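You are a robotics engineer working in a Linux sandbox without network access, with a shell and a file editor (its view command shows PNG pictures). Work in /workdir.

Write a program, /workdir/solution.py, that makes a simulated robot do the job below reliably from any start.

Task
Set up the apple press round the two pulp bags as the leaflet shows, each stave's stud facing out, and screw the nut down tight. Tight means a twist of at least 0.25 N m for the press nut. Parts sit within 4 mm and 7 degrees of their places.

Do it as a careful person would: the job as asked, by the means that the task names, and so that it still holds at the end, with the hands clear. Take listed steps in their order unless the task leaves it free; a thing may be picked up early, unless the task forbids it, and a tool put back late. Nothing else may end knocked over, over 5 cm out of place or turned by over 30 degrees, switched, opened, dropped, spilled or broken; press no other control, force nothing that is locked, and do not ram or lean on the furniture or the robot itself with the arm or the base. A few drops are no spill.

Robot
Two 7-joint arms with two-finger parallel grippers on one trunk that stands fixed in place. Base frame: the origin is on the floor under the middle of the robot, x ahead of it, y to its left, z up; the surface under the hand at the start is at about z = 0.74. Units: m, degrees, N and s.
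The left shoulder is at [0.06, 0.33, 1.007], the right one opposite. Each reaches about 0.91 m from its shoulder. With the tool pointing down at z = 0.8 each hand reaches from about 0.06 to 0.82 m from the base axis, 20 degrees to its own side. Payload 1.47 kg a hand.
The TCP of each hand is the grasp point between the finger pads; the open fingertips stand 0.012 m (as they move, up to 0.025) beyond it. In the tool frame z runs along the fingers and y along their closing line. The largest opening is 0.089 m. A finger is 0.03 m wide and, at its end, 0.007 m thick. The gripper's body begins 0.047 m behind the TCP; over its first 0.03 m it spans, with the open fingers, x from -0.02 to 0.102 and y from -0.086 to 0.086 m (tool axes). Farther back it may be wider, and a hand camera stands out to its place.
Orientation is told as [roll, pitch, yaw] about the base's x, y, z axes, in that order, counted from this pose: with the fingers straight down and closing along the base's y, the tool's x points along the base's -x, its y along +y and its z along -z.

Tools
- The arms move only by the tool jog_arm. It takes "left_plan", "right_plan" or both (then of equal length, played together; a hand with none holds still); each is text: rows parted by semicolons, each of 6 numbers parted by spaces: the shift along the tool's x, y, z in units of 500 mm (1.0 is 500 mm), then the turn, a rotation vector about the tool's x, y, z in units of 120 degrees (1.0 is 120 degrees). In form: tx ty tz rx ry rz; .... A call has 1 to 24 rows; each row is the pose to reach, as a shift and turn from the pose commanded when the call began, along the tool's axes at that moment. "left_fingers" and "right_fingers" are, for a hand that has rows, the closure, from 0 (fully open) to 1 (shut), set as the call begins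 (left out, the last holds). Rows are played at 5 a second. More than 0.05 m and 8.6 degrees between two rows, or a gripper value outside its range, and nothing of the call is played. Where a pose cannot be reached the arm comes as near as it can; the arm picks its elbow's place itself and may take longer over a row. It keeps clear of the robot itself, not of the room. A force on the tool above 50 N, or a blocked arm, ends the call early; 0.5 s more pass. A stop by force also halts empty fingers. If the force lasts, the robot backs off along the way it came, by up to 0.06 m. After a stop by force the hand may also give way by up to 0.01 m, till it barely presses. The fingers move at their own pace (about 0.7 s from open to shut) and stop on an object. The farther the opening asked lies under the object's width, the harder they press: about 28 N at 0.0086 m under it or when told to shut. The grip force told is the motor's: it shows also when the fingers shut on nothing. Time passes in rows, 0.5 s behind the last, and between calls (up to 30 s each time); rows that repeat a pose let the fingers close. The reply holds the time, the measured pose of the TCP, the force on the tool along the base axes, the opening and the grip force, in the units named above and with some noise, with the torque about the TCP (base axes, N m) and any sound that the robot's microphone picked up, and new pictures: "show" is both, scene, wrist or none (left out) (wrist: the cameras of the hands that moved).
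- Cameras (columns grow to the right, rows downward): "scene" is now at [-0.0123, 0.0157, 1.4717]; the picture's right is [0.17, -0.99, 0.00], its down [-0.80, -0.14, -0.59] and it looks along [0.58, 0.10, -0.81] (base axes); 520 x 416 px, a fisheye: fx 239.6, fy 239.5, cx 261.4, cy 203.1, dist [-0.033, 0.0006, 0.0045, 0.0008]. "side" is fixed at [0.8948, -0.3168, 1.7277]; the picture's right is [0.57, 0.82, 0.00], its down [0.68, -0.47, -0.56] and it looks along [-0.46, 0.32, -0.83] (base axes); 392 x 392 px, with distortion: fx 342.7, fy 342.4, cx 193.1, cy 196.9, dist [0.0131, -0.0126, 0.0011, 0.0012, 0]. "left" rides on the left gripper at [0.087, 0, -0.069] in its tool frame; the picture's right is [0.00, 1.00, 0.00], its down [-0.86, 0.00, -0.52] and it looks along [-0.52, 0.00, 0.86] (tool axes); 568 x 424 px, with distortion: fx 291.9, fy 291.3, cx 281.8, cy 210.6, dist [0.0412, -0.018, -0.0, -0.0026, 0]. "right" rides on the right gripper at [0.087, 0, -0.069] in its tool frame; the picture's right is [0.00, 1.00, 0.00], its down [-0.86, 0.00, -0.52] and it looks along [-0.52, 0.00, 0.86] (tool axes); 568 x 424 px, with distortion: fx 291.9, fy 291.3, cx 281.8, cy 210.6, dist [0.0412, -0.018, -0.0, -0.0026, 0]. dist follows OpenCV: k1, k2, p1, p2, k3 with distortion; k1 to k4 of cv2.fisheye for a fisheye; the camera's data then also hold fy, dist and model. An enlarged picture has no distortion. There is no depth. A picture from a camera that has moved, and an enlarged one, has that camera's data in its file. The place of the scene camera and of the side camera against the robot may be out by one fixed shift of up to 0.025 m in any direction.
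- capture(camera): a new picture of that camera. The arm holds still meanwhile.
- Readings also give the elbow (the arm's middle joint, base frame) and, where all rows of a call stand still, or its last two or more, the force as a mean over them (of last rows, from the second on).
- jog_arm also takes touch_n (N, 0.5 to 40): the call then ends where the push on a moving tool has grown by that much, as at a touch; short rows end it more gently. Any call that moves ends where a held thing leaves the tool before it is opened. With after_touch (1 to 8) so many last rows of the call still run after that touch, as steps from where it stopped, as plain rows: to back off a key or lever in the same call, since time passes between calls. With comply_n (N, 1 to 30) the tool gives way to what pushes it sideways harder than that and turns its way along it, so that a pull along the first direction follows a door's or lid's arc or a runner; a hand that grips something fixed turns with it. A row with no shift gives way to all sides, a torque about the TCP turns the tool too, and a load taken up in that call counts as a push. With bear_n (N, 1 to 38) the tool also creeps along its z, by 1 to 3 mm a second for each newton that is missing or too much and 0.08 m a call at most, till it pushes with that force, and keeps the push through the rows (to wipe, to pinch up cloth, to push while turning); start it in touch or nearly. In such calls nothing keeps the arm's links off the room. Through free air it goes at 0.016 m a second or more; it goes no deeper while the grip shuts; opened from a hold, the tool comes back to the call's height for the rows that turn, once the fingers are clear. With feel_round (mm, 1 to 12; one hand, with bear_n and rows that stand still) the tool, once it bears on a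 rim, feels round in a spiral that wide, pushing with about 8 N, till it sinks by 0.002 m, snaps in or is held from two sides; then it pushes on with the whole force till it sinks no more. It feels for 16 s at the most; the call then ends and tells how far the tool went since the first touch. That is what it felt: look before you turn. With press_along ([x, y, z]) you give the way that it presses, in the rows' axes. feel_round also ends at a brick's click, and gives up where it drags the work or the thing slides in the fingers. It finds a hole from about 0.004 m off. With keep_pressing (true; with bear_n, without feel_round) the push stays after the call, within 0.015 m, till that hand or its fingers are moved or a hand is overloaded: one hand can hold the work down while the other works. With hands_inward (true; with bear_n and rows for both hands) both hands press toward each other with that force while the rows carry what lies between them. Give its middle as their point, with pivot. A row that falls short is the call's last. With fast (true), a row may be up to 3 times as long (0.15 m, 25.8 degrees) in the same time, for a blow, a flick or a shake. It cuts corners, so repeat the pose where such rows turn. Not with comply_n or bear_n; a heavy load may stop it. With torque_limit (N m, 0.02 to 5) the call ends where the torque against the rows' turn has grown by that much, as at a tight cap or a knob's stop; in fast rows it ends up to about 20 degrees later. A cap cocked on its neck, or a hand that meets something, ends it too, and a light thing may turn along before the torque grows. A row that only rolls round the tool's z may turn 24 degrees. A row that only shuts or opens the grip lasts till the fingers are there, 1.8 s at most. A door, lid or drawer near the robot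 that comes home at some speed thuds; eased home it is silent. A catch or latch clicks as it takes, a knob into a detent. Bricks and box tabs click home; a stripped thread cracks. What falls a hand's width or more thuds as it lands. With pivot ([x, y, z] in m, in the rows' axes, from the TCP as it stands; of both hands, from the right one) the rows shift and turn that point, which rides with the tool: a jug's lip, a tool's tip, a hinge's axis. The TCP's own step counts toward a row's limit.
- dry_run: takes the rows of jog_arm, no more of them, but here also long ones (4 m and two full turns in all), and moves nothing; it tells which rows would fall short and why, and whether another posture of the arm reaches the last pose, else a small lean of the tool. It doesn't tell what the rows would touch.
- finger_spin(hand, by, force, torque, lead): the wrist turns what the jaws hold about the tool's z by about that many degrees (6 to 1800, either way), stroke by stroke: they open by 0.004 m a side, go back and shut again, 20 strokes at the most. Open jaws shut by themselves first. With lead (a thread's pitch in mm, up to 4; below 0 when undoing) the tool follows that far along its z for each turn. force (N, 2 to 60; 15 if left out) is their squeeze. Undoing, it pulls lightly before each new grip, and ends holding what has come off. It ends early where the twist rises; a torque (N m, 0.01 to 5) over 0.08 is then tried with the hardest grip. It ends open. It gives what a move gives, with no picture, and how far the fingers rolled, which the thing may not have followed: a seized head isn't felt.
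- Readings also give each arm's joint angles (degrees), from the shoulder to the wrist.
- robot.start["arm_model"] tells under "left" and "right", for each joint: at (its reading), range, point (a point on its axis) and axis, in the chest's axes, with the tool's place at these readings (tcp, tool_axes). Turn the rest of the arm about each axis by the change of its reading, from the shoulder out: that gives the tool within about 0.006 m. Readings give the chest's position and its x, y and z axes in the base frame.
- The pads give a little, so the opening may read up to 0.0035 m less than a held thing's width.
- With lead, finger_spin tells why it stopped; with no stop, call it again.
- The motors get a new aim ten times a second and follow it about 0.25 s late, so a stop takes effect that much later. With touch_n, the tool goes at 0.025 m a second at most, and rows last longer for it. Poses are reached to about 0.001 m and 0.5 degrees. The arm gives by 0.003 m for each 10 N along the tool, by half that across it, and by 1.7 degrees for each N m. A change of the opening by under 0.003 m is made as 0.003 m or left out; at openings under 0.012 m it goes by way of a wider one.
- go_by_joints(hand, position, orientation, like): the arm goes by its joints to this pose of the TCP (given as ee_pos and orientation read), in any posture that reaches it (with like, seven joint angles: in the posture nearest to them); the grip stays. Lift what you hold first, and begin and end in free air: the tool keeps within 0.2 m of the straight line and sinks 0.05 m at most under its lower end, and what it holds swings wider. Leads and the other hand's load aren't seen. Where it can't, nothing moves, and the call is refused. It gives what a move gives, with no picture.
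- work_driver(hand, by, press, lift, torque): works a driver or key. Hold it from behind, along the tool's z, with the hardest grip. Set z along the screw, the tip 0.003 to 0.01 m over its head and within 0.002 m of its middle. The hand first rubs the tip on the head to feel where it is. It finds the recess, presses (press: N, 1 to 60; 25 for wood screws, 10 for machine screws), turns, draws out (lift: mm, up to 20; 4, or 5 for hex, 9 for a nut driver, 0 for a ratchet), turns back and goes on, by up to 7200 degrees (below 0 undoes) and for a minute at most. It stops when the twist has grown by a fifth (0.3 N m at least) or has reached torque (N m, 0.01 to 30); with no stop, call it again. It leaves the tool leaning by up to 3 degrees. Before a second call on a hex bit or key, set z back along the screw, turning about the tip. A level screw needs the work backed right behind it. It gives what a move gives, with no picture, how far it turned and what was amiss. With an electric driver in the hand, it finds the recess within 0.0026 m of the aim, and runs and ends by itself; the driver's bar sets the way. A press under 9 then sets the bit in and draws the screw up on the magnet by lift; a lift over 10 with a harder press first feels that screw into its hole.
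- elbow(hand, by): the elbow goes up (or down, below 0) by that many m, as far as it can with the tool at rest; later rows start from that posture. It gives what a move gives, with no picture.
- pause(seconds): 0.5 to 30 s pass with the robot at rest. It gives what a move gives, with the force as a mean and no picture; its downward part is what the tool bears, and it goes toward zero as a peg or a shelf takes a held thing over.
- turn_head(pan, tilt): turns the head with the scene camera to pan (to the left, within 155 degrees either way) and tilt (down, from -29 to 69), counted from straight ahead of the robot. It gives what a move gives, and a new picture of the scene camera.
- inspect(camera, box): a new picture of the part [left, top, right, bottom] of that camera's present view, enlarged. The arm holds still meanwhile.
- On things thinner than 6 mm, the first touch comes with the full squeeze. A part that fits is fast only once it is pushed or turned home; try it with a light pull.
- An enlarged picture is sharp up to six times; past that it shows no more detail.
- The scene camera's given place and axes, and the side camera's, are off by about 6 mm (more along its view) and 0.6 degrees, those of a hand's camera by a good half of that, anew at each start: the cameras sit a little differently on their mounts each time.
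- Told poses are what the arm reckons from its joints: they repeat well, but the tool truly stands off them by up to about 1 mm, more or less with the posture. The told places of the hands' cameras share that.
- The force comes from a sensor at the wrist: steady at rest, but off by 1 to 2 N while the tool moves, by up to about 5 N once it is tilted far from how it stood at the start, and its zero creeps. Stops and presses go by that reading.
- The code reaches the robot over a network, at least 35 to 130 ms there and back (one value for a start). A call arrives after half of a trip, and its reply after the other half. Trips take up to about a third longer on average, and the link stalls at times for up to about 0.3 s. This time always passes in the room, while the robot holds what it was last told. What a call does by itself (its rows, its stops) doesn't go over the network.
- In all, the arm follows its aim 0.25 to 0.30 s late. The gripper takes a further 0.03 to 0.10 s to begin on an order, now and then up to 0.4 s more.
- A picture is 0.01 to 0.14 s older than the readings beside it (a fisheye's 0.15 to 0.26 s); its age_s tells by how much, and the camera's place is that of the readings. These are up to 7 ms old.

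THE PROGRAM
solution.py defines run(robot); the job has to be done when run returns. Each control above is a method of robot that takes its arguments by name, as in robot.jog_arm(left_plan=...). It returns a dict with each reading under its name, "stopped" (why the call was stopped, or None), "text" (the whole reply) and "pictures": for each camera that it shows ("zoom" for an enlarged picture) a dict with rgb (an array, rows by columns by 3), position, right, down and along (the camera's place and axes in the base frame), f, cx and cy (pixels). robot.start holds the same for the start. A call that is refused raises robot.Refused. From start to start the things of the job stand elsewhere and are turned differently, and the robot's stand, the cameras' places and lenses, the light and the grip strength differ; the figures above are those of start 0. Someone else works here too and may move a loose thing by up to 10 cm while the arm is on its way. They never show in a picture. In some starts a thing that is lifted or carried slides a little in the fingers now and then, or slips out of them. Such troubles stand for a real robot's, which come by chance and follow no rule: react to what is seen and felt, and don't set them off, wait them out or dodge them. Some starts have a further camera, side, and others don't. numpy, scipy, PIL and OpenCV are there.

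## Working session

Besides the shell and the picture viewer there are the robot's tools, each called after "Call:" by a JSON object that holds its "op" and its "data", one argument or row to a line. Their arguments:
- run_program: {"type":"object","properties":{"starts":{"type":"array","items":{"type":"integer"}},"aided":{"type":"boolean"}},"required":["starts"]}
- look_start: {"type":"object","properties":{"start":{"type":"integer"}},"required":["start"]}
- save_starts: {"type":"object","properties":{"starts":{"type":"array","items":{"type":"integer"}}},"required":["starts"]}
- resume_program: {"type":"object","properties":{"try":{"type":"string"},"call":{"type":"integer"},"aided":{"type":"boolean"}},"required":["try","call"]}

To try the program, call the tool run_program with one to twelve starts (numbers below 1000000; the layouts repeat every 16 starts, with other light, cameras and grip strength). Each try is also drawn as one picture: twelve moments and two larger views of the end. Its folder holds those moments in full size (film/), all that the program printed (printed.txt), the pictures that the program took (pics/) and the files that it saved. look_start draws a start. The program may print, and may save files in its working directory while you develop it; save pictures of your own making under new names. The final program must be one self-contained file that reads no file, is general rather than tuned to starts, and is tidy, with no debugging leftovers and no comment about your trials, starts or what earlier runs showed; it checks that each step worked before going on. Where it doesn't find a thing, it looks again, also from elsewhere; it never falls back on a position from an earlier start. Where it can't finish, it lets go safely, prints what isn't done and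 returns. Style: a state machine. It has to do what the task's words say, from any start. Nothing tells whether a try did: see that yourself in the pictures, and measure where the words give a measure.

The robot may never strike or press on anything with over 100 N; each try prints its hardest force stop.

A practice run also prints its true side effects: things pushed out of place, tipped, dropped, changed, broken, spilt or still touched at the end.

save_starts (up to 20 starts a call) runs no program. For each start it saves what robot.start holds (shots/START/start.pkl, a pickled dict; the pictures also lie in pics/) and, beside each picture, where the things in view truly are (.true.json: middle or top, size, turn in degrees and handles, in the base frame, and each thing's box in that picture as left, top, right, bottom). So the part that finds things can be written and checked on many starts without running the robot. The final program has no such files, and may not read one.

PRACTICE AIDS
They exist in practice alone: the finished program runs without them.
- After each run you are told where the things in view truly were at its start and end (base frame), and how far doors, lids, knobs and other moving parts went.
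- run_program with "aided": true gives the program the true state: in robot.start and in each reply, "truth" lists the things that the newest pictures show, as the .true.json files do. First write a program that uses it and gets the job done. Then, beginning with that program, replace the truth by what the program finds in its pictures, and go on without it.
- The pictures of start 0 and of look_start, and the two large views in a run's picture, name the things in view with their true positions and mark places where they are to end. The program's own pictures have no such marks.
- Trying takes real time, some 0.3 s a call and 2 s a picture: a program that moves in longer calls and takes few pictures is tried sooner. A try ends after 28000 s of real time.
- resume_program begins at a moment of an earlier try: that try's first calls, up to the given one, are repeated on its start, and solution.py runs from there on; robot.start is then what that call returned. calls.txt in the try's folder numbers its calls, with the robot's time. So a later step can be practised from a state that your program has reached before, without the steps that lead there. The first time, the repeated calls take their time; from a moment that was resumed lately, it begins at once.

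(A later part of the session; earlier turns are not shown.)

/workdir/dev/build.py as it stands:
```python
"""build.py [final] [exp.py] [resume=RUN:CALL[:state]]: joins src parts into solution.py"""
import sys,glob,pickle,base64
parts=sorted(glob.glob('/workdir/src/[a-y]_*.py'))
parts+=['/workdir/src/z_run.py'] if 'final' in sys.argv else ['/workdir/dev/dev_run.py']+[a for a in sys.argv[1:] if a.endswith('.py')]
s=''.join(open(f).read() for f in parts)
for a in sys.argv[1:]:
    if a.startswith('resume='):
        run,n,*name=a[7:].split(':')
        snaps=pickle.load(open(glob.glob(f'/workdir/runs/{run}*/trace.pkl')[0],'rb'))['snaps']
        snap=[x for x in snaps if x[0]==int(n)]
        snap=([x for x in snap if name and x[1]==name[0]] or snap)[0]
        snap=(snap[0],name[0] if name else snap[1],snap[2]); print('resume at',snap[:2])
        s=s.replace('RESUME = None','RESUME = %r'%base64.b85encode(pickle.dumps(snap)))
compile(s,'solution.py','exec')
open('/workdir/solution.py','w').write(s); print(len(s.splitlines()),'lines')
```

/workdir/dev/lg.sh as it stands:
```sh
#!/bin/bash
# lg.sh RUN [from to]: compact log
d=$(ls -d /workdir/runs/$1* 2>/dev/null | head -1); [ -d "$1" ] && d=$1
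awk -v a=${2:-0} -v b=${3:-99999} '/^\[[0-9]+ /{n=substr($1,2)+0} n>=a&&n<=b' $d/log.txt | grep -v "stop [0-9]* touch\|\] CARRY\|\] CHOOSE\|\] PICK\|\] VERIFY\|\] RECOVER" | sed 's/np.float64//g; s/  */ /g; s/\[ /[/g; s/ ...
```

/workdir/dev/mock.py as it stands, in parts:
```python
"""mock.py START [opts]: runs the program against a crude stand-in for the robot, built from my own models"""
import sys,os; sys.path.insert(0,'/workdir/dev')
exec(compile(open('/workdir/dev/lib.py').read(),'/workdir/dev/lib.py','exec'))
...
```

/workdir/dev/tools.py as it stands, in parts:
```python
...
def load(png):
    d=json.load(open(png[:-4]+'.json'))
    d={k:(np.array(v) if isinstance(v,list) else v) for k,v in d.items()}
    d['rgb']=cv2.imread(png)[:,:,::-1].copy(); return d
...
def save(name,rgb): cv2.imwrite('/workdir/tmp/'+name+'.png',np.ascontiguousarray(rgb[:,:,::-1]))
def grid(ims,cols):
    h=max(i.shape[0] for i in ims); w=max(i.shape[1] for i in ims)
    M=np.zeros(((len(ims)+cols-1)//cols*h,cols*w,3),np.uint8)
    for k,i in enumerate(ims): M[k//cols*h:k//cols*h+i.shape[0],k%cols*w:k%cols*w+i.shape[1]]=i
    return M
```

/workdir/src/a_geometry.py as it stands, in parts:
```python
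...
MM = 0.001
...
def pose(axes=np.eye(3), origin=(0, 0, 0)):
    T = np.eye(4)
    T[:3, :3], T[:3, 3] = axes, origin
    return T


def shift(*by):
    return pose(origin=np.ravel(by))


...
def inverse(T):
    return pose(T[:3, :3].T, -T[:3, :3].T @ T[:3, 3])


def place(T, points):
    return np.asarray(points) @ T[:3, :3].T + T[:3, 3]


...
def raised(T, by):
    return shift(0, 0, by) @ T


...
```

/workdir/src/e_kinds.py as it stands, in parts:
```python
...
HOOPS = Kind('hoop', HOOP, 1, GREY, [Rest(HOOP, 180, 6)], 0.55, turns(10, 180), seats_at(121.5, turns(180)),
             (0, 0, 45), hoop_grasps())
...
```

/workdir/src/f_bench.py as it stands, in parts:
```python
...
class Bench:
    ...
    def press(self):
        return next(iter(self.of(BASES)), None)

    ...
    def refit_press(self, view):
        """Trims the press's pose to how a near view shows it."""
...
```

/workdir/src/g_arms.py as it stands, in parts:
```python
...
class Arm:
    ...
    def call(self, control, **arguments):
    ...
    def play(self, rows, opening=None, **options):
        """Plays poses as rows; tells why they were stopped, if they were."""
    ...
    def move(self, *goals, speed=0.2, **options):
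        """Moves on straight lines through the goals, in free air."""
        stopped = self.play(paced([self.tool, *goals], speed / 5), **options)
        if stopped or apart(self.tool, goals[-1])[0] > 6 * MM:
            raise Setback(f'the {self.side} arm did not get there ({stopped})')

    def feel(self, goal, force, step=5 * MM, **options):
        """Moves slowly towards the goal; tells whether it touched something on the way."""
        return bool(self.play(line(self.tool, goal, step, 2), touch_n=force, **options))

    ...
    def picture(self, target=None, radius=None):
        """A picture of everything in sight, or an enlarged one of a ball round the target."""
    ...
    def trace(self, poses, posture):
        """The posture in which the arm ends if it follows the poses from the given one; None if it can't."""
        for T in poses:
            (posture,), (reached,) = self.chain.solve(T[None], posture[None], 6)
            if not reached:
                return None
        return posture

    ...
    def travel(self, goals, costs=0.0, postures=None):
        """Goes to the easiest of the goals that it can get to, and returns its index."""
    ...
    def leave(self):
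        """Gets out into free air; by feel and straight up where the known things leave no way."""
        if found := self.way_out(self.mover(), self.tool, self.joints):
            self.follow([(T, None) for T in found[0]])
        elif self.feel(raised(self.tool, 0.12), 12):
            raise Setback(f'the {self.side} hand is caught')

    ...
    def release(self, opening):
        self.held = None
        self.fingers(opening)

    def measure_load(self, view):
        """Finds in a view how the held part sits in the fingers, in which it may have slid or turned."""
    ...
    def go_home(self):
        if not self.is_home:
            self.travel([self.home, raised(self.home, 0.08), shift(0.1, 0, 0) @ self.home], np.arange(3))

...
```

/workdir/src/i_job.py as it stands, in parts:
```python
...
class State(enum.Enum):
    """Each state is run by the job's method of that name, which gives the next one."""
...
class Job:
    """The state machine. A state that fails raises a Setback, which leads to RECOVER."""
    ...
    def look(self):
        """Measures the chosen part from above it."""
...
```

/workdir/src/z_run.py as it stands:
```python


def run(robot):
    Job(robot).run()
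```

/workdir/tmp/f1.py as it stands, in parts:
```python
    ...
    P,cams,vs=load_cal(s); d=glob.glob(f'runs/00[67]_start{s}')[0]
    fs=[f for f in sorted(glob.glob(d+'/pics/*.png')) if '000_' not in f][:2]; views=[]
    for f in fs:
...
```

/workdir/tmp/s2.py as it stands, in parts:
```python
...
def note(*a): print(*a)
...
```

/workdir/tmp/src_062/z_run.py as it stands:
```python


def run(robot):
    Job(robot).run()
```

View /workdir/runs/012_start3/film.png

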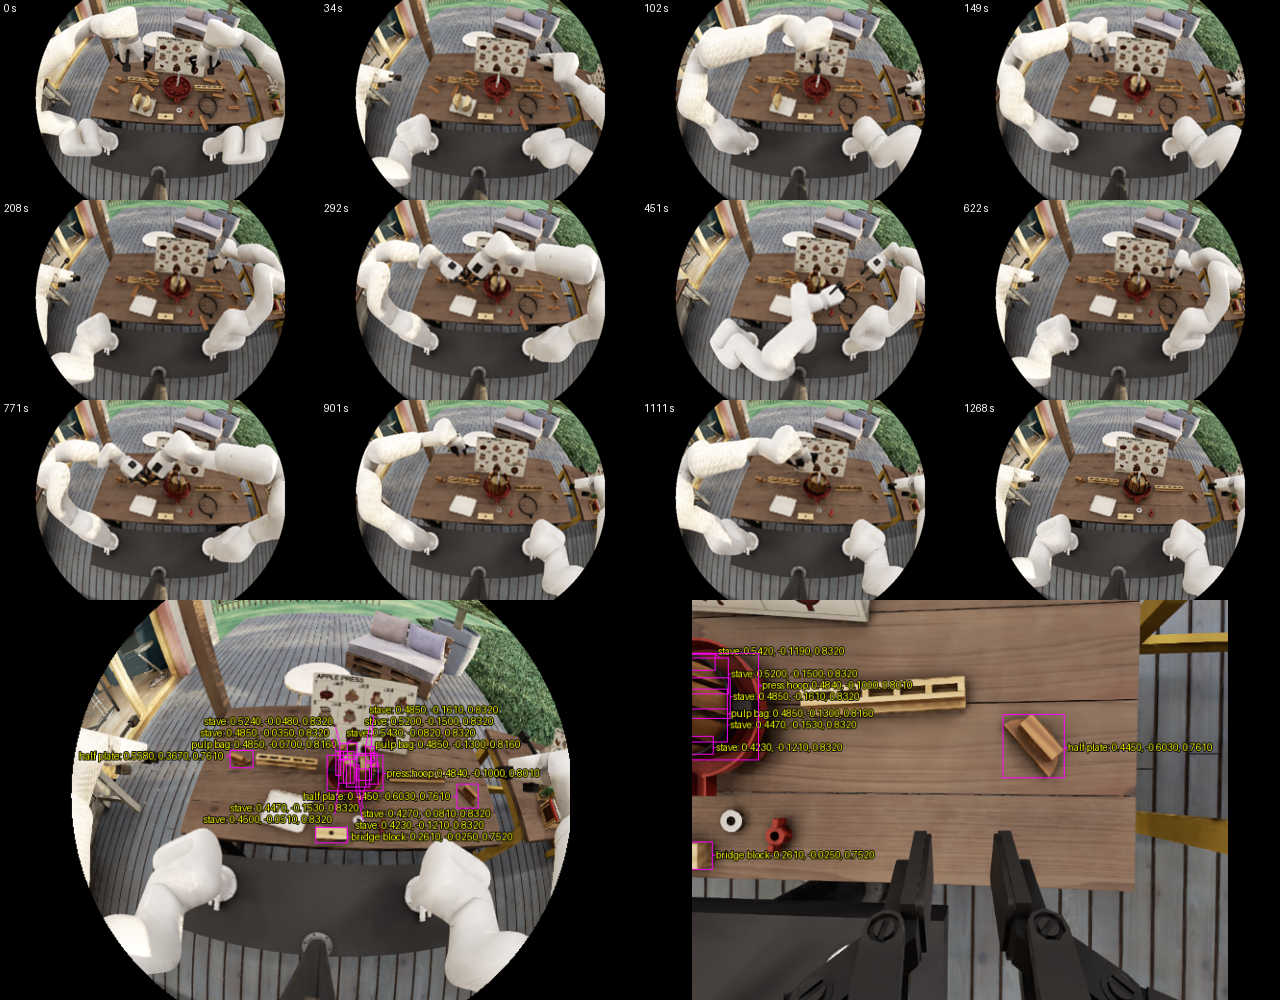

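```bash
cd /workdir && sed -i 's/grep -v "stop \[0-9\]\* touch/grep -v "force on the tool changed by as much\\|stop [0-9]* touch/' dev/lg.sh && dev/lg.sh 012_start3 400 470; ls runs/012_start3/pics | sed -n '1,5p;100,112p' | tr '\n' ' '; grep -n "" runs/012_start3/calls.txt | sed -n '440,450p' | cut -c1-200
```

```text
 seated stave True q 0.882 n 108 [0.4 0.4 0.4 0.7 0.3 0.1]
[407 t=792,124] LOOK Pick l stave at [642 106 747] tip [-26 0 -11] z [-0.19 -0.24 -0.95] o0.036 way 2
 stud False flip 0 [None, None, 0.03, 0.02]
 refit stave True q 0.909 c 0.991 n 101 [-0.9 0.4 -0.7 0.2 0.3 -1.5]
 ease [-0.2 -0.4 -0.3 -0.1 0.1 -0.3] [-0.4 0.1 -0.1]
 grip 30.0 [-0.8 0. 0.3] [0.1 -0.8 0.5]
[415 t=808,127] FIND_STUD HandOver l stave at [643 107 868] tip [394 -274 972] z [-0.24 -0.42 -0.88]
 SETBACK the right arm has no clear way
[418 t=815,130] FIND_STUD HandOver l stave at [385 -291 947] tip [385 -272 972] z [0. -0.48 -0.88]
 SETBACK the right arm has no clear way
[420 t=820,133] FIND_STUD HandOver l stave at [385 -292 947] tip [382 -269 969] z [0.2 -0.63 -0.75]
 load stave q 0.923 n 135 [1.8 0.1 1.2 -0. -0.5 -0.4]
 stud True flip 0 [0.63, 0.12, None, None]
[423 t=827,136] HAND_OVER HandOver l stave at [386 -293 946] tip [381 -269 969] z [0.2 -0.63 -0.75]
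 load stave q 0.89 n 108 [-0.3 0.1 -0.1 0.3 0.2 -0. ]
 ease [-0. -0.1 0.1 -0.1 0. -0.3] [1.7 -1.1 0.3]
 grip 10.0 [1.8 -1.2 0.3] [-0.4 -1.2 0.5]
[430 t=842,136] SEAT Placing r stave at [386 -293 946] tip [526 -147 893] z [-0.29 -0.21 -0.93] o0.02 seat 8
 load stave q 0.878 n 84 [-0.1 0.6 0.4 0.2 0.2 0.1]
 press press base q 0.896 n 194 [-0.2 0.3 0. 0. -0. -0. ]
 feel True [-2. 0.1 -6.9 0.1 -0.1 -0. ] [1.9 0.2 1.3] [0.15 0.07 -0.07]
 seated stave True q 0.851 n 108 [-0.2 -0.3 0.7 0.9 0.1 -0.2]
[442 t=863,144] LOOK Pick r stave at [597 97 749] tip [-26 0 -19] z [-0.32 0.37 -0.87] o0.039 way 2
 stud False flip 0 [None, None, 0.04, 0.03]
 refit stave True q 0.83 c 0.96 n 92 [0.3 -0.2 0. 0.3 0. -2.6]
 ease [-0.1 0.4 0.3 -0.1 -0.1 0.1] [1.3 -0.6 0. ]
 grip 30.0 [1.1 -0.8 0.2] [-0.2 -0.2 0.5]
 stop 449 stopped in row 5 (right hand): the held thing left the tool; the commanded pose is now the measured one
 SETBACK the stave left the right hand
[451 t=883,144] SURVEY 
 found press:1 leafl:1 rack:2 bag:2 tray:1 bridg:1 hoop:1 washe:1 nut:1 half :2 stave:10 
[459 t=894,149] LOOK Pick l stave at [604 78 746] tip [-20 0 -4] z [0.01 0.08 -1. ] o0.039 way 2
 stud False flip 0 [None, None, 0.02, 0.03]
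 refit stave True q 0.865 c 0.996 n 101 [-1.1 0.1 -0.8 0.1 0.8 0. ]
 ease [0.2 -0. -0.2 -0.2 0.1 -0. ] [-0.5 0.2 0.2]
 grip 30.0 [-0.5 0. 0.3] [0. -1.2 0.8]
[466 t=911,152] FIND_STUD HandOver l stave at [603 77 867] tip [394 106 954] z [-0.45 -0.79 -0.42]
 load stave q 0.912 n 117 [6.5 0.3 0.3 0.1 1.7 0.3]
 stud True flip 0 [1.12, 0.09, None, None]
[470 t=921,155] HAND_OVER HandOver l stave at [381 83 945] tip [394 106 953] z [-0.45 -0.78 -0.42]
 load stave q 0.873 n 103 [-0.6 0. 0. 0.1 0.2 -0.2]
 ease [-0.4 0.5 0.5 -0.2 -0.2 -0.1] [1.3 -0.9 -0.1]
 grip 10.0 [1. -0.6 0. ] [0. -2. 0.4]
000_left.json 000_left.png 000_right.json 000_right.png 000_scene.json 237_right.png 239_right.json 239_right.png 242_right.json 242_right.png 245_zoom.json 245_zoom.png 254_zoom.json 254_zoom.png 256_zoom.json 256_zoom.png 268_zoom.json 268_zoom.png 440:440 861.0 s jog_arm
441:441 862.8 s jog_arm
442:442 862.9 s inspect
443:443 871.0 s go_by_joints
444:444 872.7 s go_by_joints
445:445 872.8 s inspect
446:446 875.2 s jog_arm
447:447 876.8 s jog_arm
448:448 877.8 s jog_arm
449:449 879.6 s jog_arm
450:450 880.7 s pause
```

```bash
cd /workdir && dev/lg.sh 012_start3 478 530; ls runs/012_start3/pics | grep png | awk -F_ '$1>478 && $1<530' | tr '\n' ' '; cat dev/tools.py | sed -n 1,42p
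```

```text
[478 t=935,155] SEAT Placing r stave at [381 83 946] tip [546 -114 892] z [-0.12 -0.34 -0.93] o0.02 seat 9
 load stave q 0.861 n 85 [0.2 0. 0.2 -0.1 0.2 -0.1]
 press press base q 0.863 n 137 [-0.1 -0.3 -0. 0. -0. -0.1]
 feel True [-2.3 -0.1 -6.6 0.1 -0. 0.1] [1.1 -0.6 1.4] [0.1 0.08 -0.07]
 seated stave True q 0.802 n 80 [-0.2 -0.2 0.4 1. -0.2 -0.2]
[489 t=953,156] LOOK Pick r hoop at [361 -334 748] tip [0 91 26] z [-0. 0. -1.] o0.027 way 2
 refit hoop True q 0.834 c 0.704 n 245 [0.3 0.1 -0.1 0. -0. -0.2]
 ease [0.4 0.6 -0.9 -0.4 -0.1 -0.1] [0.8 -0.7 0.5]
 grip 18.0 [0.7 -0.9 0.7] [-0.3 -0.4 0.6]
[496 t=965,156] SEAT Placing r hoop at [361 -333 868] tip [486 -9 888] z [0. -0.01 -1. ] o0.028 seat 0
 load hoop q 0.773 n 68 [0.1 0.8 -0.6 0.9 0.2 0.7]
 press press base q 0.846 n 287 [0.1 -0.1 0.2 0. -0. -0. ]
 feel True [0.5 -0. -6.6 0.2 -0.5 -0.1] [0.7 -0.8 -1.7] [0.27 0.15 -0.01]
 seated hoop False q 0.3 n 170 [0.2 -0.3 -0.5 -1.1 1.3 -0.3]
 seated hoop False q 0.32 n 560 [-0.1 -0. -0.2 0.7 0. -0.5]
 SETBACK the hoop does not sit right
[510 t=983,157] SURVEY 
 found press:1 leafl:1 rack:2 bag:2 tray:1 bridg:1 hoop:1 washe:1 nut:1 half :2 stave:10 
[518 t=995,161] LOOK Pick l hoop at [485 -100 869] tip [0 91 27] z [-0. -0. -1.] o0.027 way 2
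 refit hoop False q 0.307 n 92 [-0.9 -1.6 -0. -0. 0. -1.3]
 SETBACK the hoop is not where it was
[522 t=1004,161] SURVEY 
 found press:1 leafl:1 rack:2 bag:2 tray:1 bridg:1 hoop:1 washe:1 nut:1 half :2 stave:10 
[529 t=1014,164] LOOK Pick l hoop at [485 -100 869] tip [0 -91 27] z [-0. -0. -1.] o0.027 way 2
 refit hoop False q 0.279 c 0.014 n 167 [0. -0.9 -0.1 -0. -0. 0.6]
 SETBACK the hoop is not where it was
480_zoom.png 482_zoom.png 493_zoom.png 500_zoom.png 503_zoom.png 513_left.png 515_left.png 517_left.png 521_zoom.png 529_zoom.png import numpy as np, cv2, json, glob, os, pickle
from scipy.spatial.transform import Rotation as Rot
np.set_printoptions(precision=4,suppress=True,linewidth=200)
def load(png):
    d=json.load(open(png[:-4]+'.json'))
    d={k:(np.array(v) if isinstance(v,list) else v) for k,v in d.items()}
    d['rgb']=cv2.imread(png)[:,:,::-1].copy(); return d
class V:
    def __init__(s,pic,delta=np.zeros(6)):
        s.pic=pic; s.f=pic['f']; s.cx=pic['cx']; s.cy=pic['cy']; s.rgb=pic['rgb']
        if pic.get('model')=='radial':
            K=np.array([[s.f,0,s.cx],[0,pic['fy'],s.cy],[0,0,1]]);K2=K.copy();K2[1,1]=s.f
            s.rgb=cv2.undistort(s.rgb,K,pic['dist'],None,K2)
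        s.set(delta)
    def set(s,delta):
        A=Rot.from_matrix(np.array([s.pic['right'],s.pic['down'],s.pic['along']]).T).as_matrix()
        s.pos=s.pic['position']+A@delta[:3]; s.A=A@Rot.from_rotvec(delta[3:]).as_matrix()
    def proj(s,P):
        q=(np.asarray(P)-s.pos)@s.A
        return q[...,:2]/q[...,2:]*s.f+[s.cx,s.cy]
    def ray(s,uv):
        uv=np.asarray(uv,float); d=np.concatenate([(uv-[s.cx,s.cy])/s.f,np.ones(uv.shape[:-1]+(1,))],-1)@s.A.T
        return d/np.linalg.norm(d,axis=-1,keepdims=True)
    def onz(s,uv,z):
        d=s.ray(uv); return s.pos+d*((z-s.pos[2])/d[...,2:])
    def ortho(s,c,yaw,z,half,res):
        n=int(2*half/res); g=(np.arange(n)-n/2+.5)*res
        X,Y=np.meshgrid(g,-g); a=np.radians(yaw)
        P=np.stack([c[0]+X*np.cos(a)-Y*np.sin(a),c[1]+X*np.sin(a)+Y*np.cos(a),0*X+z],-1)
        uv=s.proj(P).astype(np.float32)
        return cv2.remap(s.rgb,uv[...,0],uv[...,1],cv2.INTER_LINEAR)
def tri(vs,uvs):
    M=np.zeros((3,3));b=np.zeros(3)
    for v,uv in zip(vs,uvs):
        d=v.ray(uv);Q=np.eye(3)-np.outer(d,d);M+=Q;b+=Q@v.pos
    P=np.linalg.solve(M,b); return P,np.array([np.linalg.norm(v.proj(P)-uv) for v,uv in zip(vs,uvs)])
def save(name,rgb): cv2.imwrite('/workdir/tmp/'+name+'.png',np.ascontiguousarray(rgb[:,:,::-1]))
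def grid(ims,cols):
    h=max(i.shape[0] for i in ims); w=max(i.shape[1] for i in ims)
    M=np.zeros(((len(ims)+cols-1)//cols*h,cols*w,3),np.uint8)
    for k,i in enumerate(ims): M[k//cols*h:k//cols*h+i.shape[0],k%cols*w:k%cols*w+i.shape[1]]=i
    return M
```

```bash
cd /workdir && cat > dev/pics.py <<'EOF'
"""pics.py RUN n n n... [cols=3]: montage of a run's pictures into tmp/a.png"""
import sys,glob; sys.path.insert(0,'/workdir/dev')
from tools import *
d=glob.glob(f'/workdir/runs/{sys.argv[1]}*')[0]; cols=3; ims=[]; k=1
for a in sys.argv[2:]:
    if a.startswith('cols='): cols=int(a[5:]); continue
    if a.startswith('k='): k=float(a[2:]); continue
    lo,hi=(list(map(int,a.split('-')))*2)[:2]
    for f in sorted(glob.glob(d+'/pics/*.png'),key=lambda f:int(os.path.basename(f).split('_')[0])):
        n=int(os.path.basename(f).split('_')[0])
        if lo<=n<=hi:
            im=load(f)['rgb']; im=cv2.resize(im,None,fx=k,fy=k,interpolation=cv2.INTER_AREA) if k!=1 else im
            cv2.putText(im,str(n),(5,20),0,.6,(0,255,255),2); ims.append(im)
save('a',grid(ims,min(cols,len(ims))))
EOF
python3 dev/pics.py 012_start3 482-513; grep -n "inspect\|capture" runs/012_start3/calls.txt | awk -F: '$1>475 && $1<520' | cut -d: -f2 | tr '\n' ';'; ls runs/012_start3/pics/*.png | wc -l;  grep -c "inspect\|capture" runs/012_start3/calls.txt
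```

```text
483 944.0 s inspect;489 953.3 s inspect;492 956.7 s inspect;500 970.0 s inspect;505 978.2 s inspect;507 979.7 s inspect;509 981.6 s inspect;514 989.8 s capture;516 992.2 s capture;518 994.9 s capture;162
158
```

View /workdir/tmp/a.png

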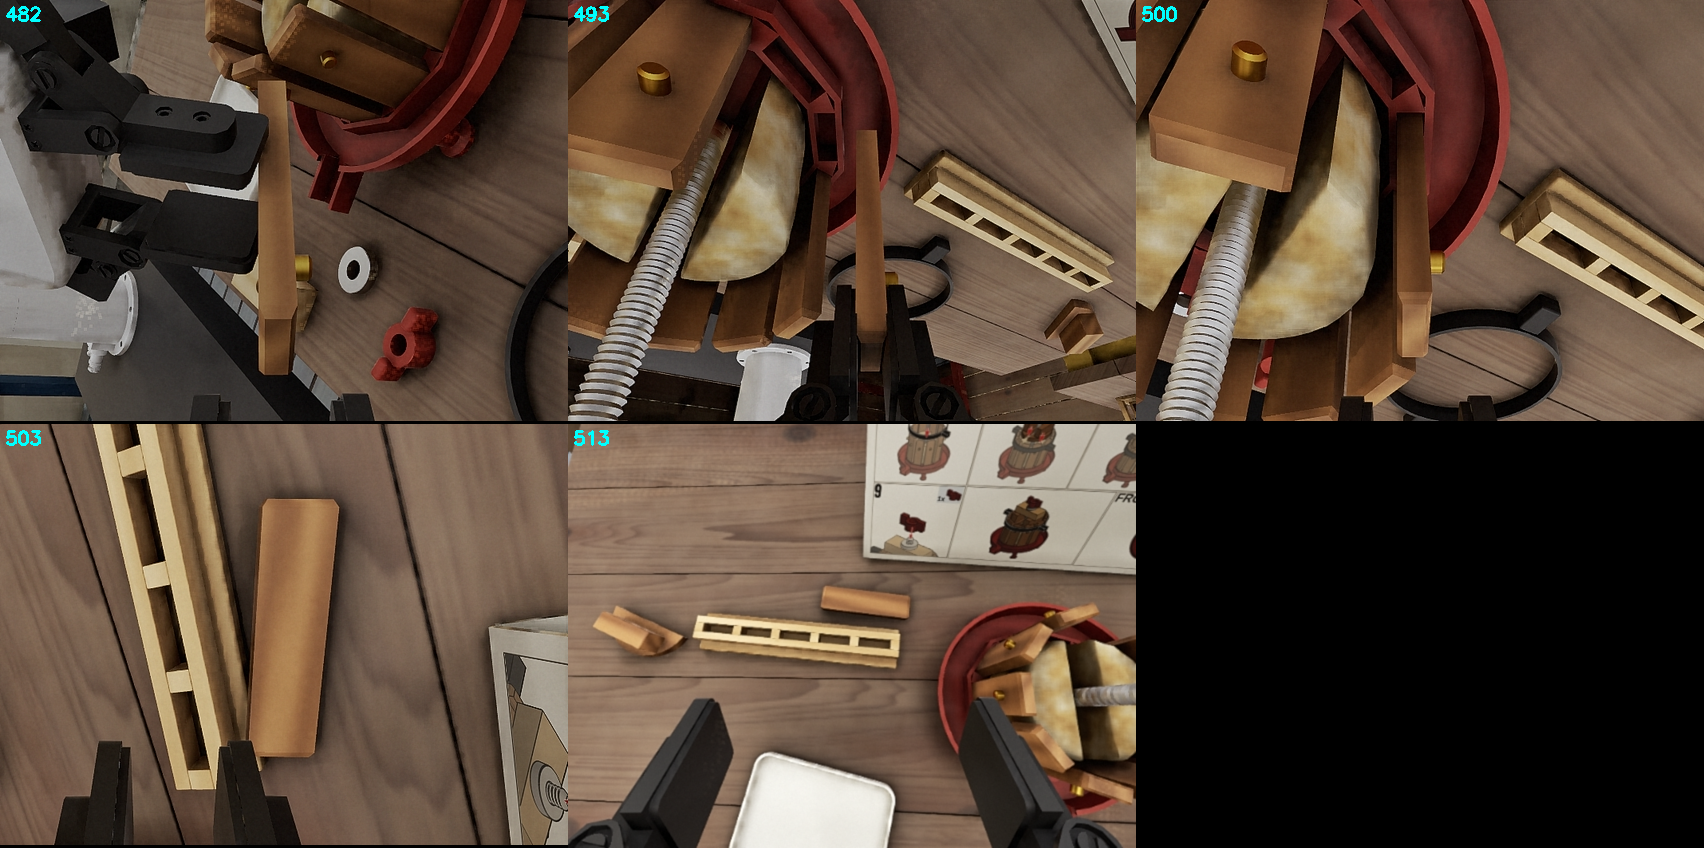

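```bash
cd /workdir && cat >> dev/tools.py <<'EOF'
def pic_files(d):
    fs=sorted((f for f in glob.glob(d+'/pics/*.png') if not os.path.basename(f).startswith('000_')),key=lambda f:int(os.path.basename(f).split('_')[0]))
    ns=[int(l.split()[0]) for l in open(d+'/calls.txt') if l.split()[-1] in('inspect','capture')]
    return dict(zip(ns[-len(fs):],fs))
EOF
cat > dev/pics.py <<'EOF'
"""pics.py RUN n n-n... [cols=3] [k=scale]: montage of a run's pictures (by call number) into tmp/a.png"""
import sys,glob; sys.path.insert(0,'/workdir/dev')
from tools import *
d=glob.glob(f'/workdir/runs/{sys.argv[1]}*')[0]; cols=3; ims=[]; k=1; fs=pic_files(d)
for a in sys.argv[2:]:
    if a.startswith('cols='): cols=int(a[5:]); continue
    if a.startswith('k='): k=float(a[2:]); continue
    lo,hi=(list(map(int,a.split('-')))*2)[:2]
    for n,f in fs.items():
        if lo<=n<=hi:
            im=load(f)['rgb']; im=cv2.resize(im,None,fx=k,fy=k,interpolation=cv2.INTER_AREA) if k!=1 else im
            cv2.putText(im,str(n),(5,20),0,.6,(0,255,255),2); ims.append(im)
save('a',grid(ims,min(cols,len(ims))))
EOF
python3 dev/pics.py 012_start3 492-514
```

```text
(no output)
```

View /workdir/tmp/a.png

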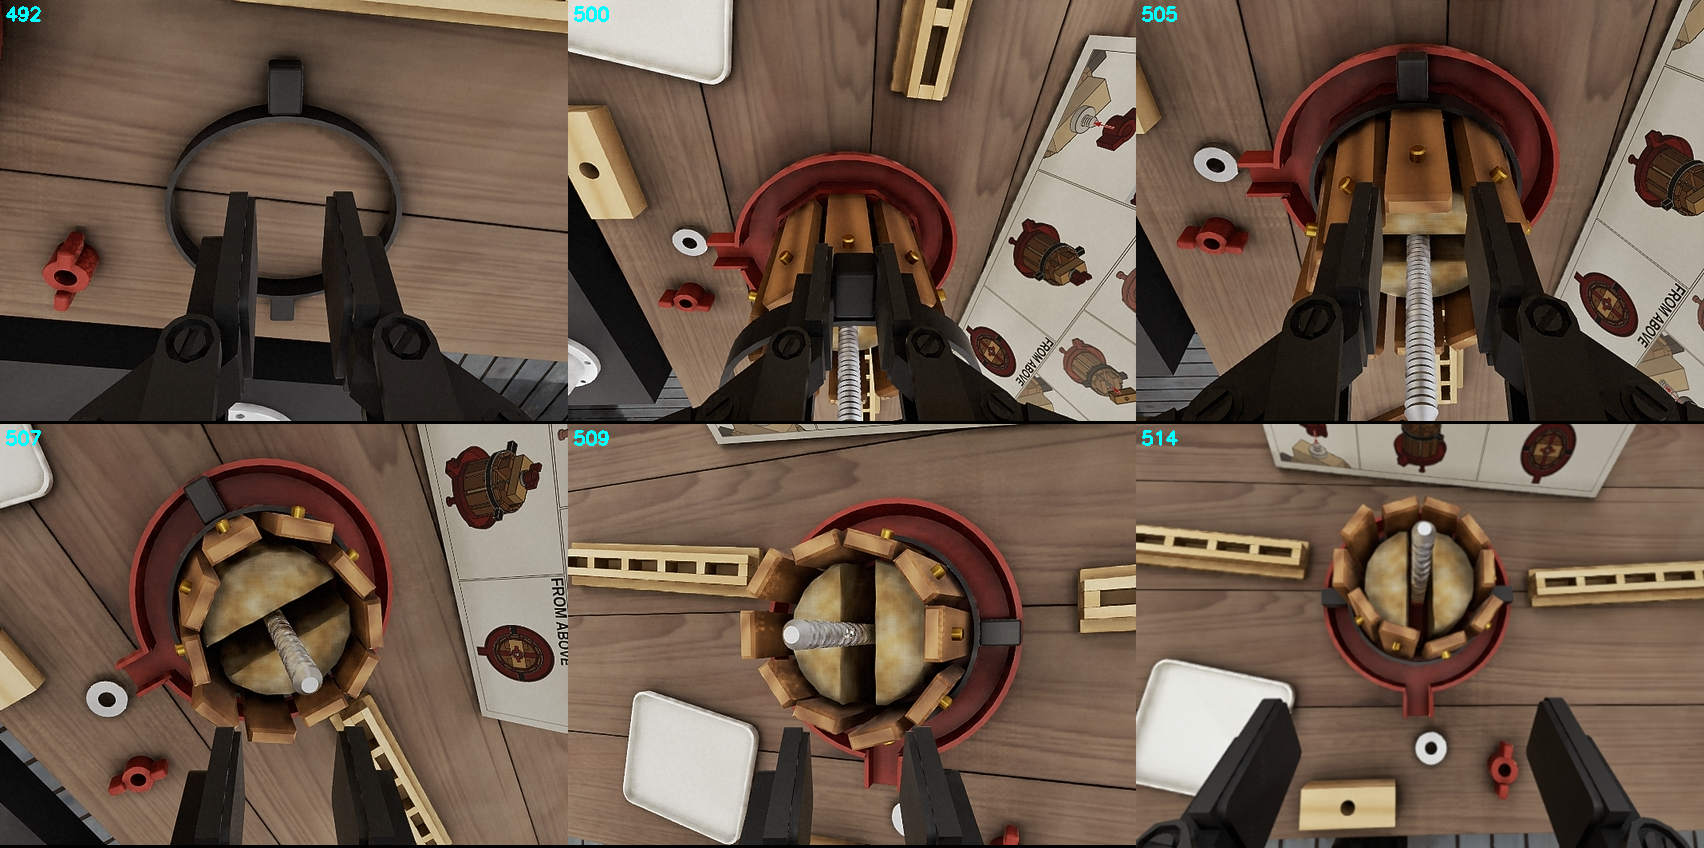

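```bash
cd /workdir && cat > dev/calls.py <<'EOF'
"""calls.py RUN a b: readings of calls"""
import sys,glob,pickle,numpy as np
np.set_printoptions(precision=2,suppress=True,linewidth=200)
R=pickle.load(open(glob.glob(f'/workdir/runs/{sys.argv[1]}*')[0]+'/trace.pkl','rb'))['replies']; t=0
for n in range(int(sys.argv[2]),int(sys.argv[3])+1):
    if n not in R: continue
    name,kw,r,p=R[n]; side=kw.get('hand') or kw.get('camera') or ('left' if 'left_plan' in kw else 'right')
    if name in('inspect','capture'): print(n,name,side); continue
    rows=len(kw.get(side+'_plan','').split(';'))
    print(n,name[:5],side[0],'t',r['t'],'rows',rows,{k:(round(v,2) if isinstance(v,float) else v) for k,v in kw.items() if k[-4:]!='plan' and k not in('hand','position','orientation','like')} or '',(np.array(r[side+'_ee_pos'])*1000).round(1),np.array(r[side+'_orientation']),'F',np.array(r[side+'_contact_force']),'M',np.array(r[side+'_moment']),'w',r[side+'_opening'],(r['stopped'] or '')[:int(sys.argv[4]) if len(sys.argv)>4 else 60])
    if 'text' in sys.argv: print(r['text'])
EOF
python3 dev/calls.py 012_start3 493 504 400; python3 dev/calls.py 012_start3 503 503 0 text | head -30
```

```text
493 jog_a r t 959.1 rows 7 {'right_fingers': 0.7} [ 450.3 -321.3  795.2] [  -0.2   -0.2 -172.2] F [ 0.7 -0.5  0.4] M [ 0.06  0.13 -0.02] w 0.0268 
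494 jog_a r t 961.0 rows 6 {'touch_n': 6} [ 451.6 -322.3  767.2] [   0.3   -0.3 -172.2] F [ 0.8 -0.7  0.5] M [ 0.08  0.15 -0.02] w 0.0268 
495 jog_a r t 962.0 rows 1 {'right_fingers': 1.0} [ 451.3 -322.3  766.9] [   0.3   -0.3 -172.2] F [ 0.7 -0.9  0.7] M [-0.06  0.1  -0.02] w 0.018 
496 jog_a r t 964.7 rows 10  [ 451.9 -321.9  886.9] [   0.3   -0.3 -172.3] F [ 0.7 -0.6 -2.1] M [ 0.11 -0.1  -0.02] w 0.018 
497 go_by r t 967.1 rows 1  [ 501.8  -93.  1075.9] [  -0.1   -0.5 -110.4] F [ 0.8 -0.4 -1.9] M [ 0.31  0.04 -0.01] w 0.018 
498 go_by r t 968.3 rows 1  [485.8  -8.2 948.5] [ -0.2  -0.4 -90.2] F [ 0.3 -0.8 -2.2] M [ 0.33  0.07 -0.02] w 0.018 
499 jog_a r t 969.9 rows 5  [486.   -8.4 932.2] [  0.4   0.  -89.7] F [ 0.6 -0.9 -2.1] M [ 0.35  0.13 -0.02] w 0.018 
500 inspect right
501 jog_a r t 971.3 rows 3  [487.   -9.1 932.7] [  0.5  -1.4 -90.5] F [ 0.6 -0.5 -2.2] M [ 0.3   0.12 -0.02] w 0.018 
502 jog_a r t 974.8 rows 13 {'touch_n': 5} [486.6  -8.4 887.9] [  0.1  -1.7 -90.5] F [ 0.7 -0.8 -1.7] M [ 0.27  0.15 -0.01] w 0.018 stopped in row 13 (right hand): the force on the tool changed by as much as was asked; the commanded pose now lies on the row's line, as far along as the tool got
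503 jog_a r t 975.8 rows 1 {'right_fingers': 0.69} [486.5  -9.3 888. ] [  0.   -1.2 -90.5] F [ 0.6 -0.6  0.5] M [ 0.08  0.14 -0.02] w 0.0276 
504 jog_a r t 978.1 rows 8  [486.2  -9.1 948.2] [  0.   -1.2 -90.5] F [ 0.6 -0.5  0.4] M [ 0.06  0.12 -0.02] w 0.0276 
503 jog_a r t 975.8 rows 1 {'right_fingers': 0.69} [486.5  -9.3 888. ] [  0.   -1.2 -90.5] F [ 0.6 -0.6  0.5] M [ 0.08  0.14 -0.02] w 0.0276 
t: 975.8
left_ee_pos: [0.3201, 0.5098, 1.0666]
left_orientation: [6.4, 30.5, -177.1]
left_contact_force: [0.0, -0.5, 0.5]
left_mean force: [0.1, -0.38, 0.29]
left_moment: [0.09, 0.04, 0.07]
left_opening: 0.0439
left_gripper_force: 0.0
left_joint angles: [-30.8, -50.5, -15.3, 148.2, 14.0, 62.3, -46.0]
left_elbow: [-0.1141, 0.242, 1.2319]
right_ee_pos: [0.4865, -0.0093, 0.888]
right_orientation: [0.0, -1.2, -90.5]
right_contact_force: [0.6, -0.6, 0.5]
right_mean force: [0.58, -0.65, 0.05]
right_moment: [0.08, 0.14, -0.02]
right_opening: 0.0276
right_gripper_force: 0.1
right_joint angles: [33.9, 17.2, 3.7, 108.3, -2.5, 55.2, -50.6]
right_elbow: [0.1718, -0.2508, 1.2711]
right joints allow a turn about the tool's z of: [260.0, -130.0]
chest position: [-0.0001, 0.0, 1.007]
chest axes: [[1.0, 0.0, 0.0], [0.0, 1.0, 0.0], [0.0, 0.0, 1.0]]
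head pan, tilt: [3.2, 59.5]
```

```bash
cd /workdir && cat > exp/hoop1.py <<'EOF'


_seat = Job.seat


def _hoop_seat(self):
    arm, part, tool, posture, opening, seat, T = self.plan
    if part.kind is not HOOPS:
        return _seat(self)
    entry = part.kind.entry
    over = self.bench.press.pose @ T @ shift(entry) @ inverse(arm.hold)
    arm.travel([over], postures=[arm.trace([over], posture)])
    view = arm.picture((part.middle + place(self.bench.press.pose @ T, part.shape.middle)) / 2, part.shape.radius + 0.04)
    arm.measure_load(view)
    self.bench.refit_press(view)
    goal = self.bench.press.pose @ T
    mid = goal[:3, 3]
    eye = arm.other
    eye.look(mid, [(-1, 0.0, 0.45), (-1, 0.4, 0.45), (-1, 0.4, 0.8), (-1, 0.8, 0.8)], 0.26, np.arange(4))
    v = eye.picture(mid + 0.02 * Z, 0.1)
    arm.measure_load(v)
    tool = goal @ inverse(arm.hold)
    arm.move(raised(tool, entry[2]), speed=0.08)
    arm.feel(raised(tool, 6 * MM), 3, 3 * MM)
    arm.call('pause', seconds=0.5); free = arm.force[2]
    eye.picture(mid, 0.09)
    for h in np.arange(5, -4.1, -1):
        arm.play([raised(tool, h * MM)] * 3)
        note('   h', h, (part.pose[2, 3] - goal[2, 3]) / MM, arm.force, arm.moment)
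        if h in (2, 0):
            eye.picture(mid, 0.09)
        if arm.force[2] - free > 1.5:
            break
    eye.picture(mid, 0.09)
    part.seat = seat
    arm.release(opening)
    eye.picture(mid, 0.09)
    part.pose = goal
    arm.leave()
    eye.picture(mid, 0.09)
    eye.go_home()
    return State.VERIFY


Job.seat = _hoop_seat
STOP_AFTER = lambda job, name: job.setbacks > 3
EOF
python3 dev/build.py exp/hoop1.py resume=012_start3:496:seat; nproc; (sleep 120; top -b -n 2 -d 20 | grep -A12 "^top" | tail -14 > tmp/top.txt) > /dev/null 2>&1 &
```

```text
resume at (496, 'seat')
2266 lines
2
```

Call:
{"op": "resume_program", "data": {
  "try": "012_start3",
  "call": 496
}}

```text
start 3: the program ran to its end; ended at 1055 s after 66 calls; force stops 0; side effects: none; picture: runs/013_start3/film.png
truly, at the start (base frame, m): pulp bag middle [0.35, 0.174, 0.784], turned 77.0 degrees; half plate middle [0.558, 0.367, 0.761], turned 157.0 degrees; pulp bag middle [0.332, 0.094, 0.784], turned -103.0 degrees; half plate middle [0.445, -0.603, 0.761], turned -49.0 degrees; stave middle [0.496, 0.115, 0.748], turned 144.0 degrees; stave middle [0.597, 0.097, 0.748], turned 160.0 degrees; stave middle [0.465, 0.393, 0.746], turned 156.0 degrees; stave middle [0.643, 0.106, 0.747], turned -29.0 degrees; stave middle [0.458, 0.208, 0.748], turned 78.0 degrees; stave middle [0.568, -0.501, 0.746], turned -63.0 degrees; stave middle [0.23, -0.284, 0.742], turned -70.0 degrees; stave middle [0.448, -0.442, 0.746], turned 176.0 degrees; stave middle [0.346, -0.566, 0.746], turned -4.0 degrees; stave middle [0.599, -0.39, 0.746], turned 176.0 degrees; press hoop middle [0.361, -0.334, 0.748], turned 8.0 degrees; bridge block middle [0.261, -0.025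, 0.752], turned -90.0 degrees
truly, at the end (base frame, m): pulp bag middle [0.485, -0.131, 0.816], turned -90.0 degrees; half plate middle [0.558, 0.367, 0.761], turned 157.0 degrees; pulp bag middle [0.485, -0.07, 0.816], turned 89.0 degrees; half plate middle [0.445, -0.603, 0.761], turned -49.0 degrees; stave middle [0.446, -0.153, 0.832], turned -37.0 degrees; stave middle [0.595, 0.086, 0.746], turned 177.0 degrees; stave middle [0.545, -0.081, 0.832], turned 108.0 degrees; stave middle [0.522, -0.152, 0.832], turned 37.0 degrees; stave middle [0.485, -0.037, 0.832], turned 180.0 degrees; stave middle [0.424, -0.081, 0.832], turned -108.0 degrees; stave middle [0.484, -0.164, 0.832], turned 0.0 degrees; stave middle [0.448, -0.049, 0.832], turned -144.0 degrees; stave middle [0.548, -0.299, 0.775], turned 3.0 degrees; stave middle [0.523, -0.047, 0.832], turned 146.0 degrees; press hoop middle [0.487, -0.102, 0.869], turned 88.0 degrees; bridge block middle [0.261, -0.025, 0.752], turned -90.0 degrees
VERIFY: the hoop does not sit right
LOOK: the hoop is not where it was
LOOK: the hoop is not where it was
LOOK: the hoop is not where it was
```

```bash
cd /workdir; cat tmp/top.txt; dev/lg.sh 013_start3; python3 dev/pics.py 013_start3 0-530 k=0.9 cols=4; head -3 runs/013_start3/calls.txt
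```

```text
--
top - 20:46:57 up  2:38,  0 users,  load average: 0.00, 0.04, 0.16
Tasks: 83 total, 1 running, 82 sleep, 0 d-sleep, 0 stopped, 0 zombie
%Cpu(s):  1.7 us,  0.4 sy,  0.0 ni, 97.6 id,  0.2 wa,  0.0 hi,  0.0 si,  0.0 st 
MiB Mem :   3984.7 total,   3495.2 free,    378.8 used,    332.5 buff/cache     
MiB Swap:      0.0 total,      0.0 free,      0.0 used.   3606.0 avail Mem 

  PID USER      PR  NI    VIRT    RES    SHR S  %CPU  %MEM     TIME+ COMMAND
 4201 agent     20   0  445516 118364  58060 S   3.2   2.9   0:00.64 python3.13
  440 root      20   0   23304  17584   5548 S   0.3   0.4   0:30.14 python3.13
    1 root      10 -10   66048  14104  10128 S   0.2   0.3   0:25.03 process_a+
 1186 root      20   0       0      0      0 I   0.2   0.0   0:19.22 kdamond.0
 4198 agent     20   0   18280  14376   8660 S   0.1   0.4   0:00.02 python3.13
 3917 root      20   0       0      0      0 I   0.0   0.0   0:00.03 kworker/1+
 load hoop q 0.728 n 66 [0.1 0.4 -0.1 0.6 0.2 0.7]
 press press base q 0.817 n 291 [0.1 -0.2 0.2 0. -0. -0.1]
 load hoop q 0.741 n 231 [0.2 0.8 -2.1 1. -0.5 0.2]
 feel False [-0.1 0.1 0.2 0.5 -0.3 -0. ] [0.3 -0.7 -2.1] [0.32 0.07 -0.01]
 h 5.0 4.546 [0.1 -0.5 -1.9] [0.3 0.05 -0.02]
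 h 4.0 4.901 [0.5 -0.5 -2.1] [0.3 0.1 -0.02]
 h 3.0 2.968 [0.6 -0.4 -2.2] [0.29 0.11 -0.02]
 h 2.0 1.721 [0.4 -0.7 -2.2] [0.33 0.09 -0.02]
 h 1.0 0.85 [0.4 -0.4 -1.6] [0.28 0.06 -0.01]
 h 0.0 0.706 [0.6 -0.4 -0.6] [0.27 0.05 -0.01]
 seated hoop False q 0.337 n 173 [-0.1 0.1 0.6 0.4 0.9 -0.9]
 seated hoop False q 0.391 n 561 [0.3 -0.4 -0.2 0.6 0.6 -0.6]
 SETBACK the hoop does not sit right
[528 t=998,3] SURVEY 
 found press:1 leafl:1 rack:2 bag:2 tray:1 bridg:1 hoop:1 washe:1 nut:1 half :2 stave:10 
[536 t=1009,6] LOOK Pick l hoop at [485 -100 869] tip [0 91 27] z [-0. -0. -1.] o0.027 way 2
 refit hoop False q 0.458 c 0.381 n 98 [-3.8 -1.4 0.1 0. 0. 25.2]
 SETBACK the hoop is not where it was
[540 t=1018,7] SURVEY 
 found press:1 leafl:1 rack:2 bag:2 tray:1 bridg:1 hoop:1 washe:1 nut:1 half :2 stave:10 
[547 t=1028,10] LOOK Pick l hoop at [485 -100 869] tip [0 -91 27] z [-0. -0. -1.] o0.027 way 2
 refit hoop False q 0.349 c 0.215 n 179 [0.5 -1.3 -0.3 -0. -0. 169.7]
 SETBACK the hoop is not where it was
[552 t=1038,11] SURVEY 
 found press:1 leafl:1 rack:2 bag:2 tray:1 bridg:1 hoop:1 washe:1 nut:1 half :2 stave:10 
[559 t=1047,14] LOOK Pick r hoop at [485 -100 869] tip [0 -91 27] z [-0. -0. -1.] o0.027 way 2
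 refit hoop False q 0.338 c 0.221 n 74 [-1.7 3.8 -0. 0. 0. 0.6]
 SETBACK the hoop is not where it was
END 562 1055.3 14.429
1 2.6 s go_by_joints
2 5.7 s go_by_joints
3 7.4 s go_by_joints
```

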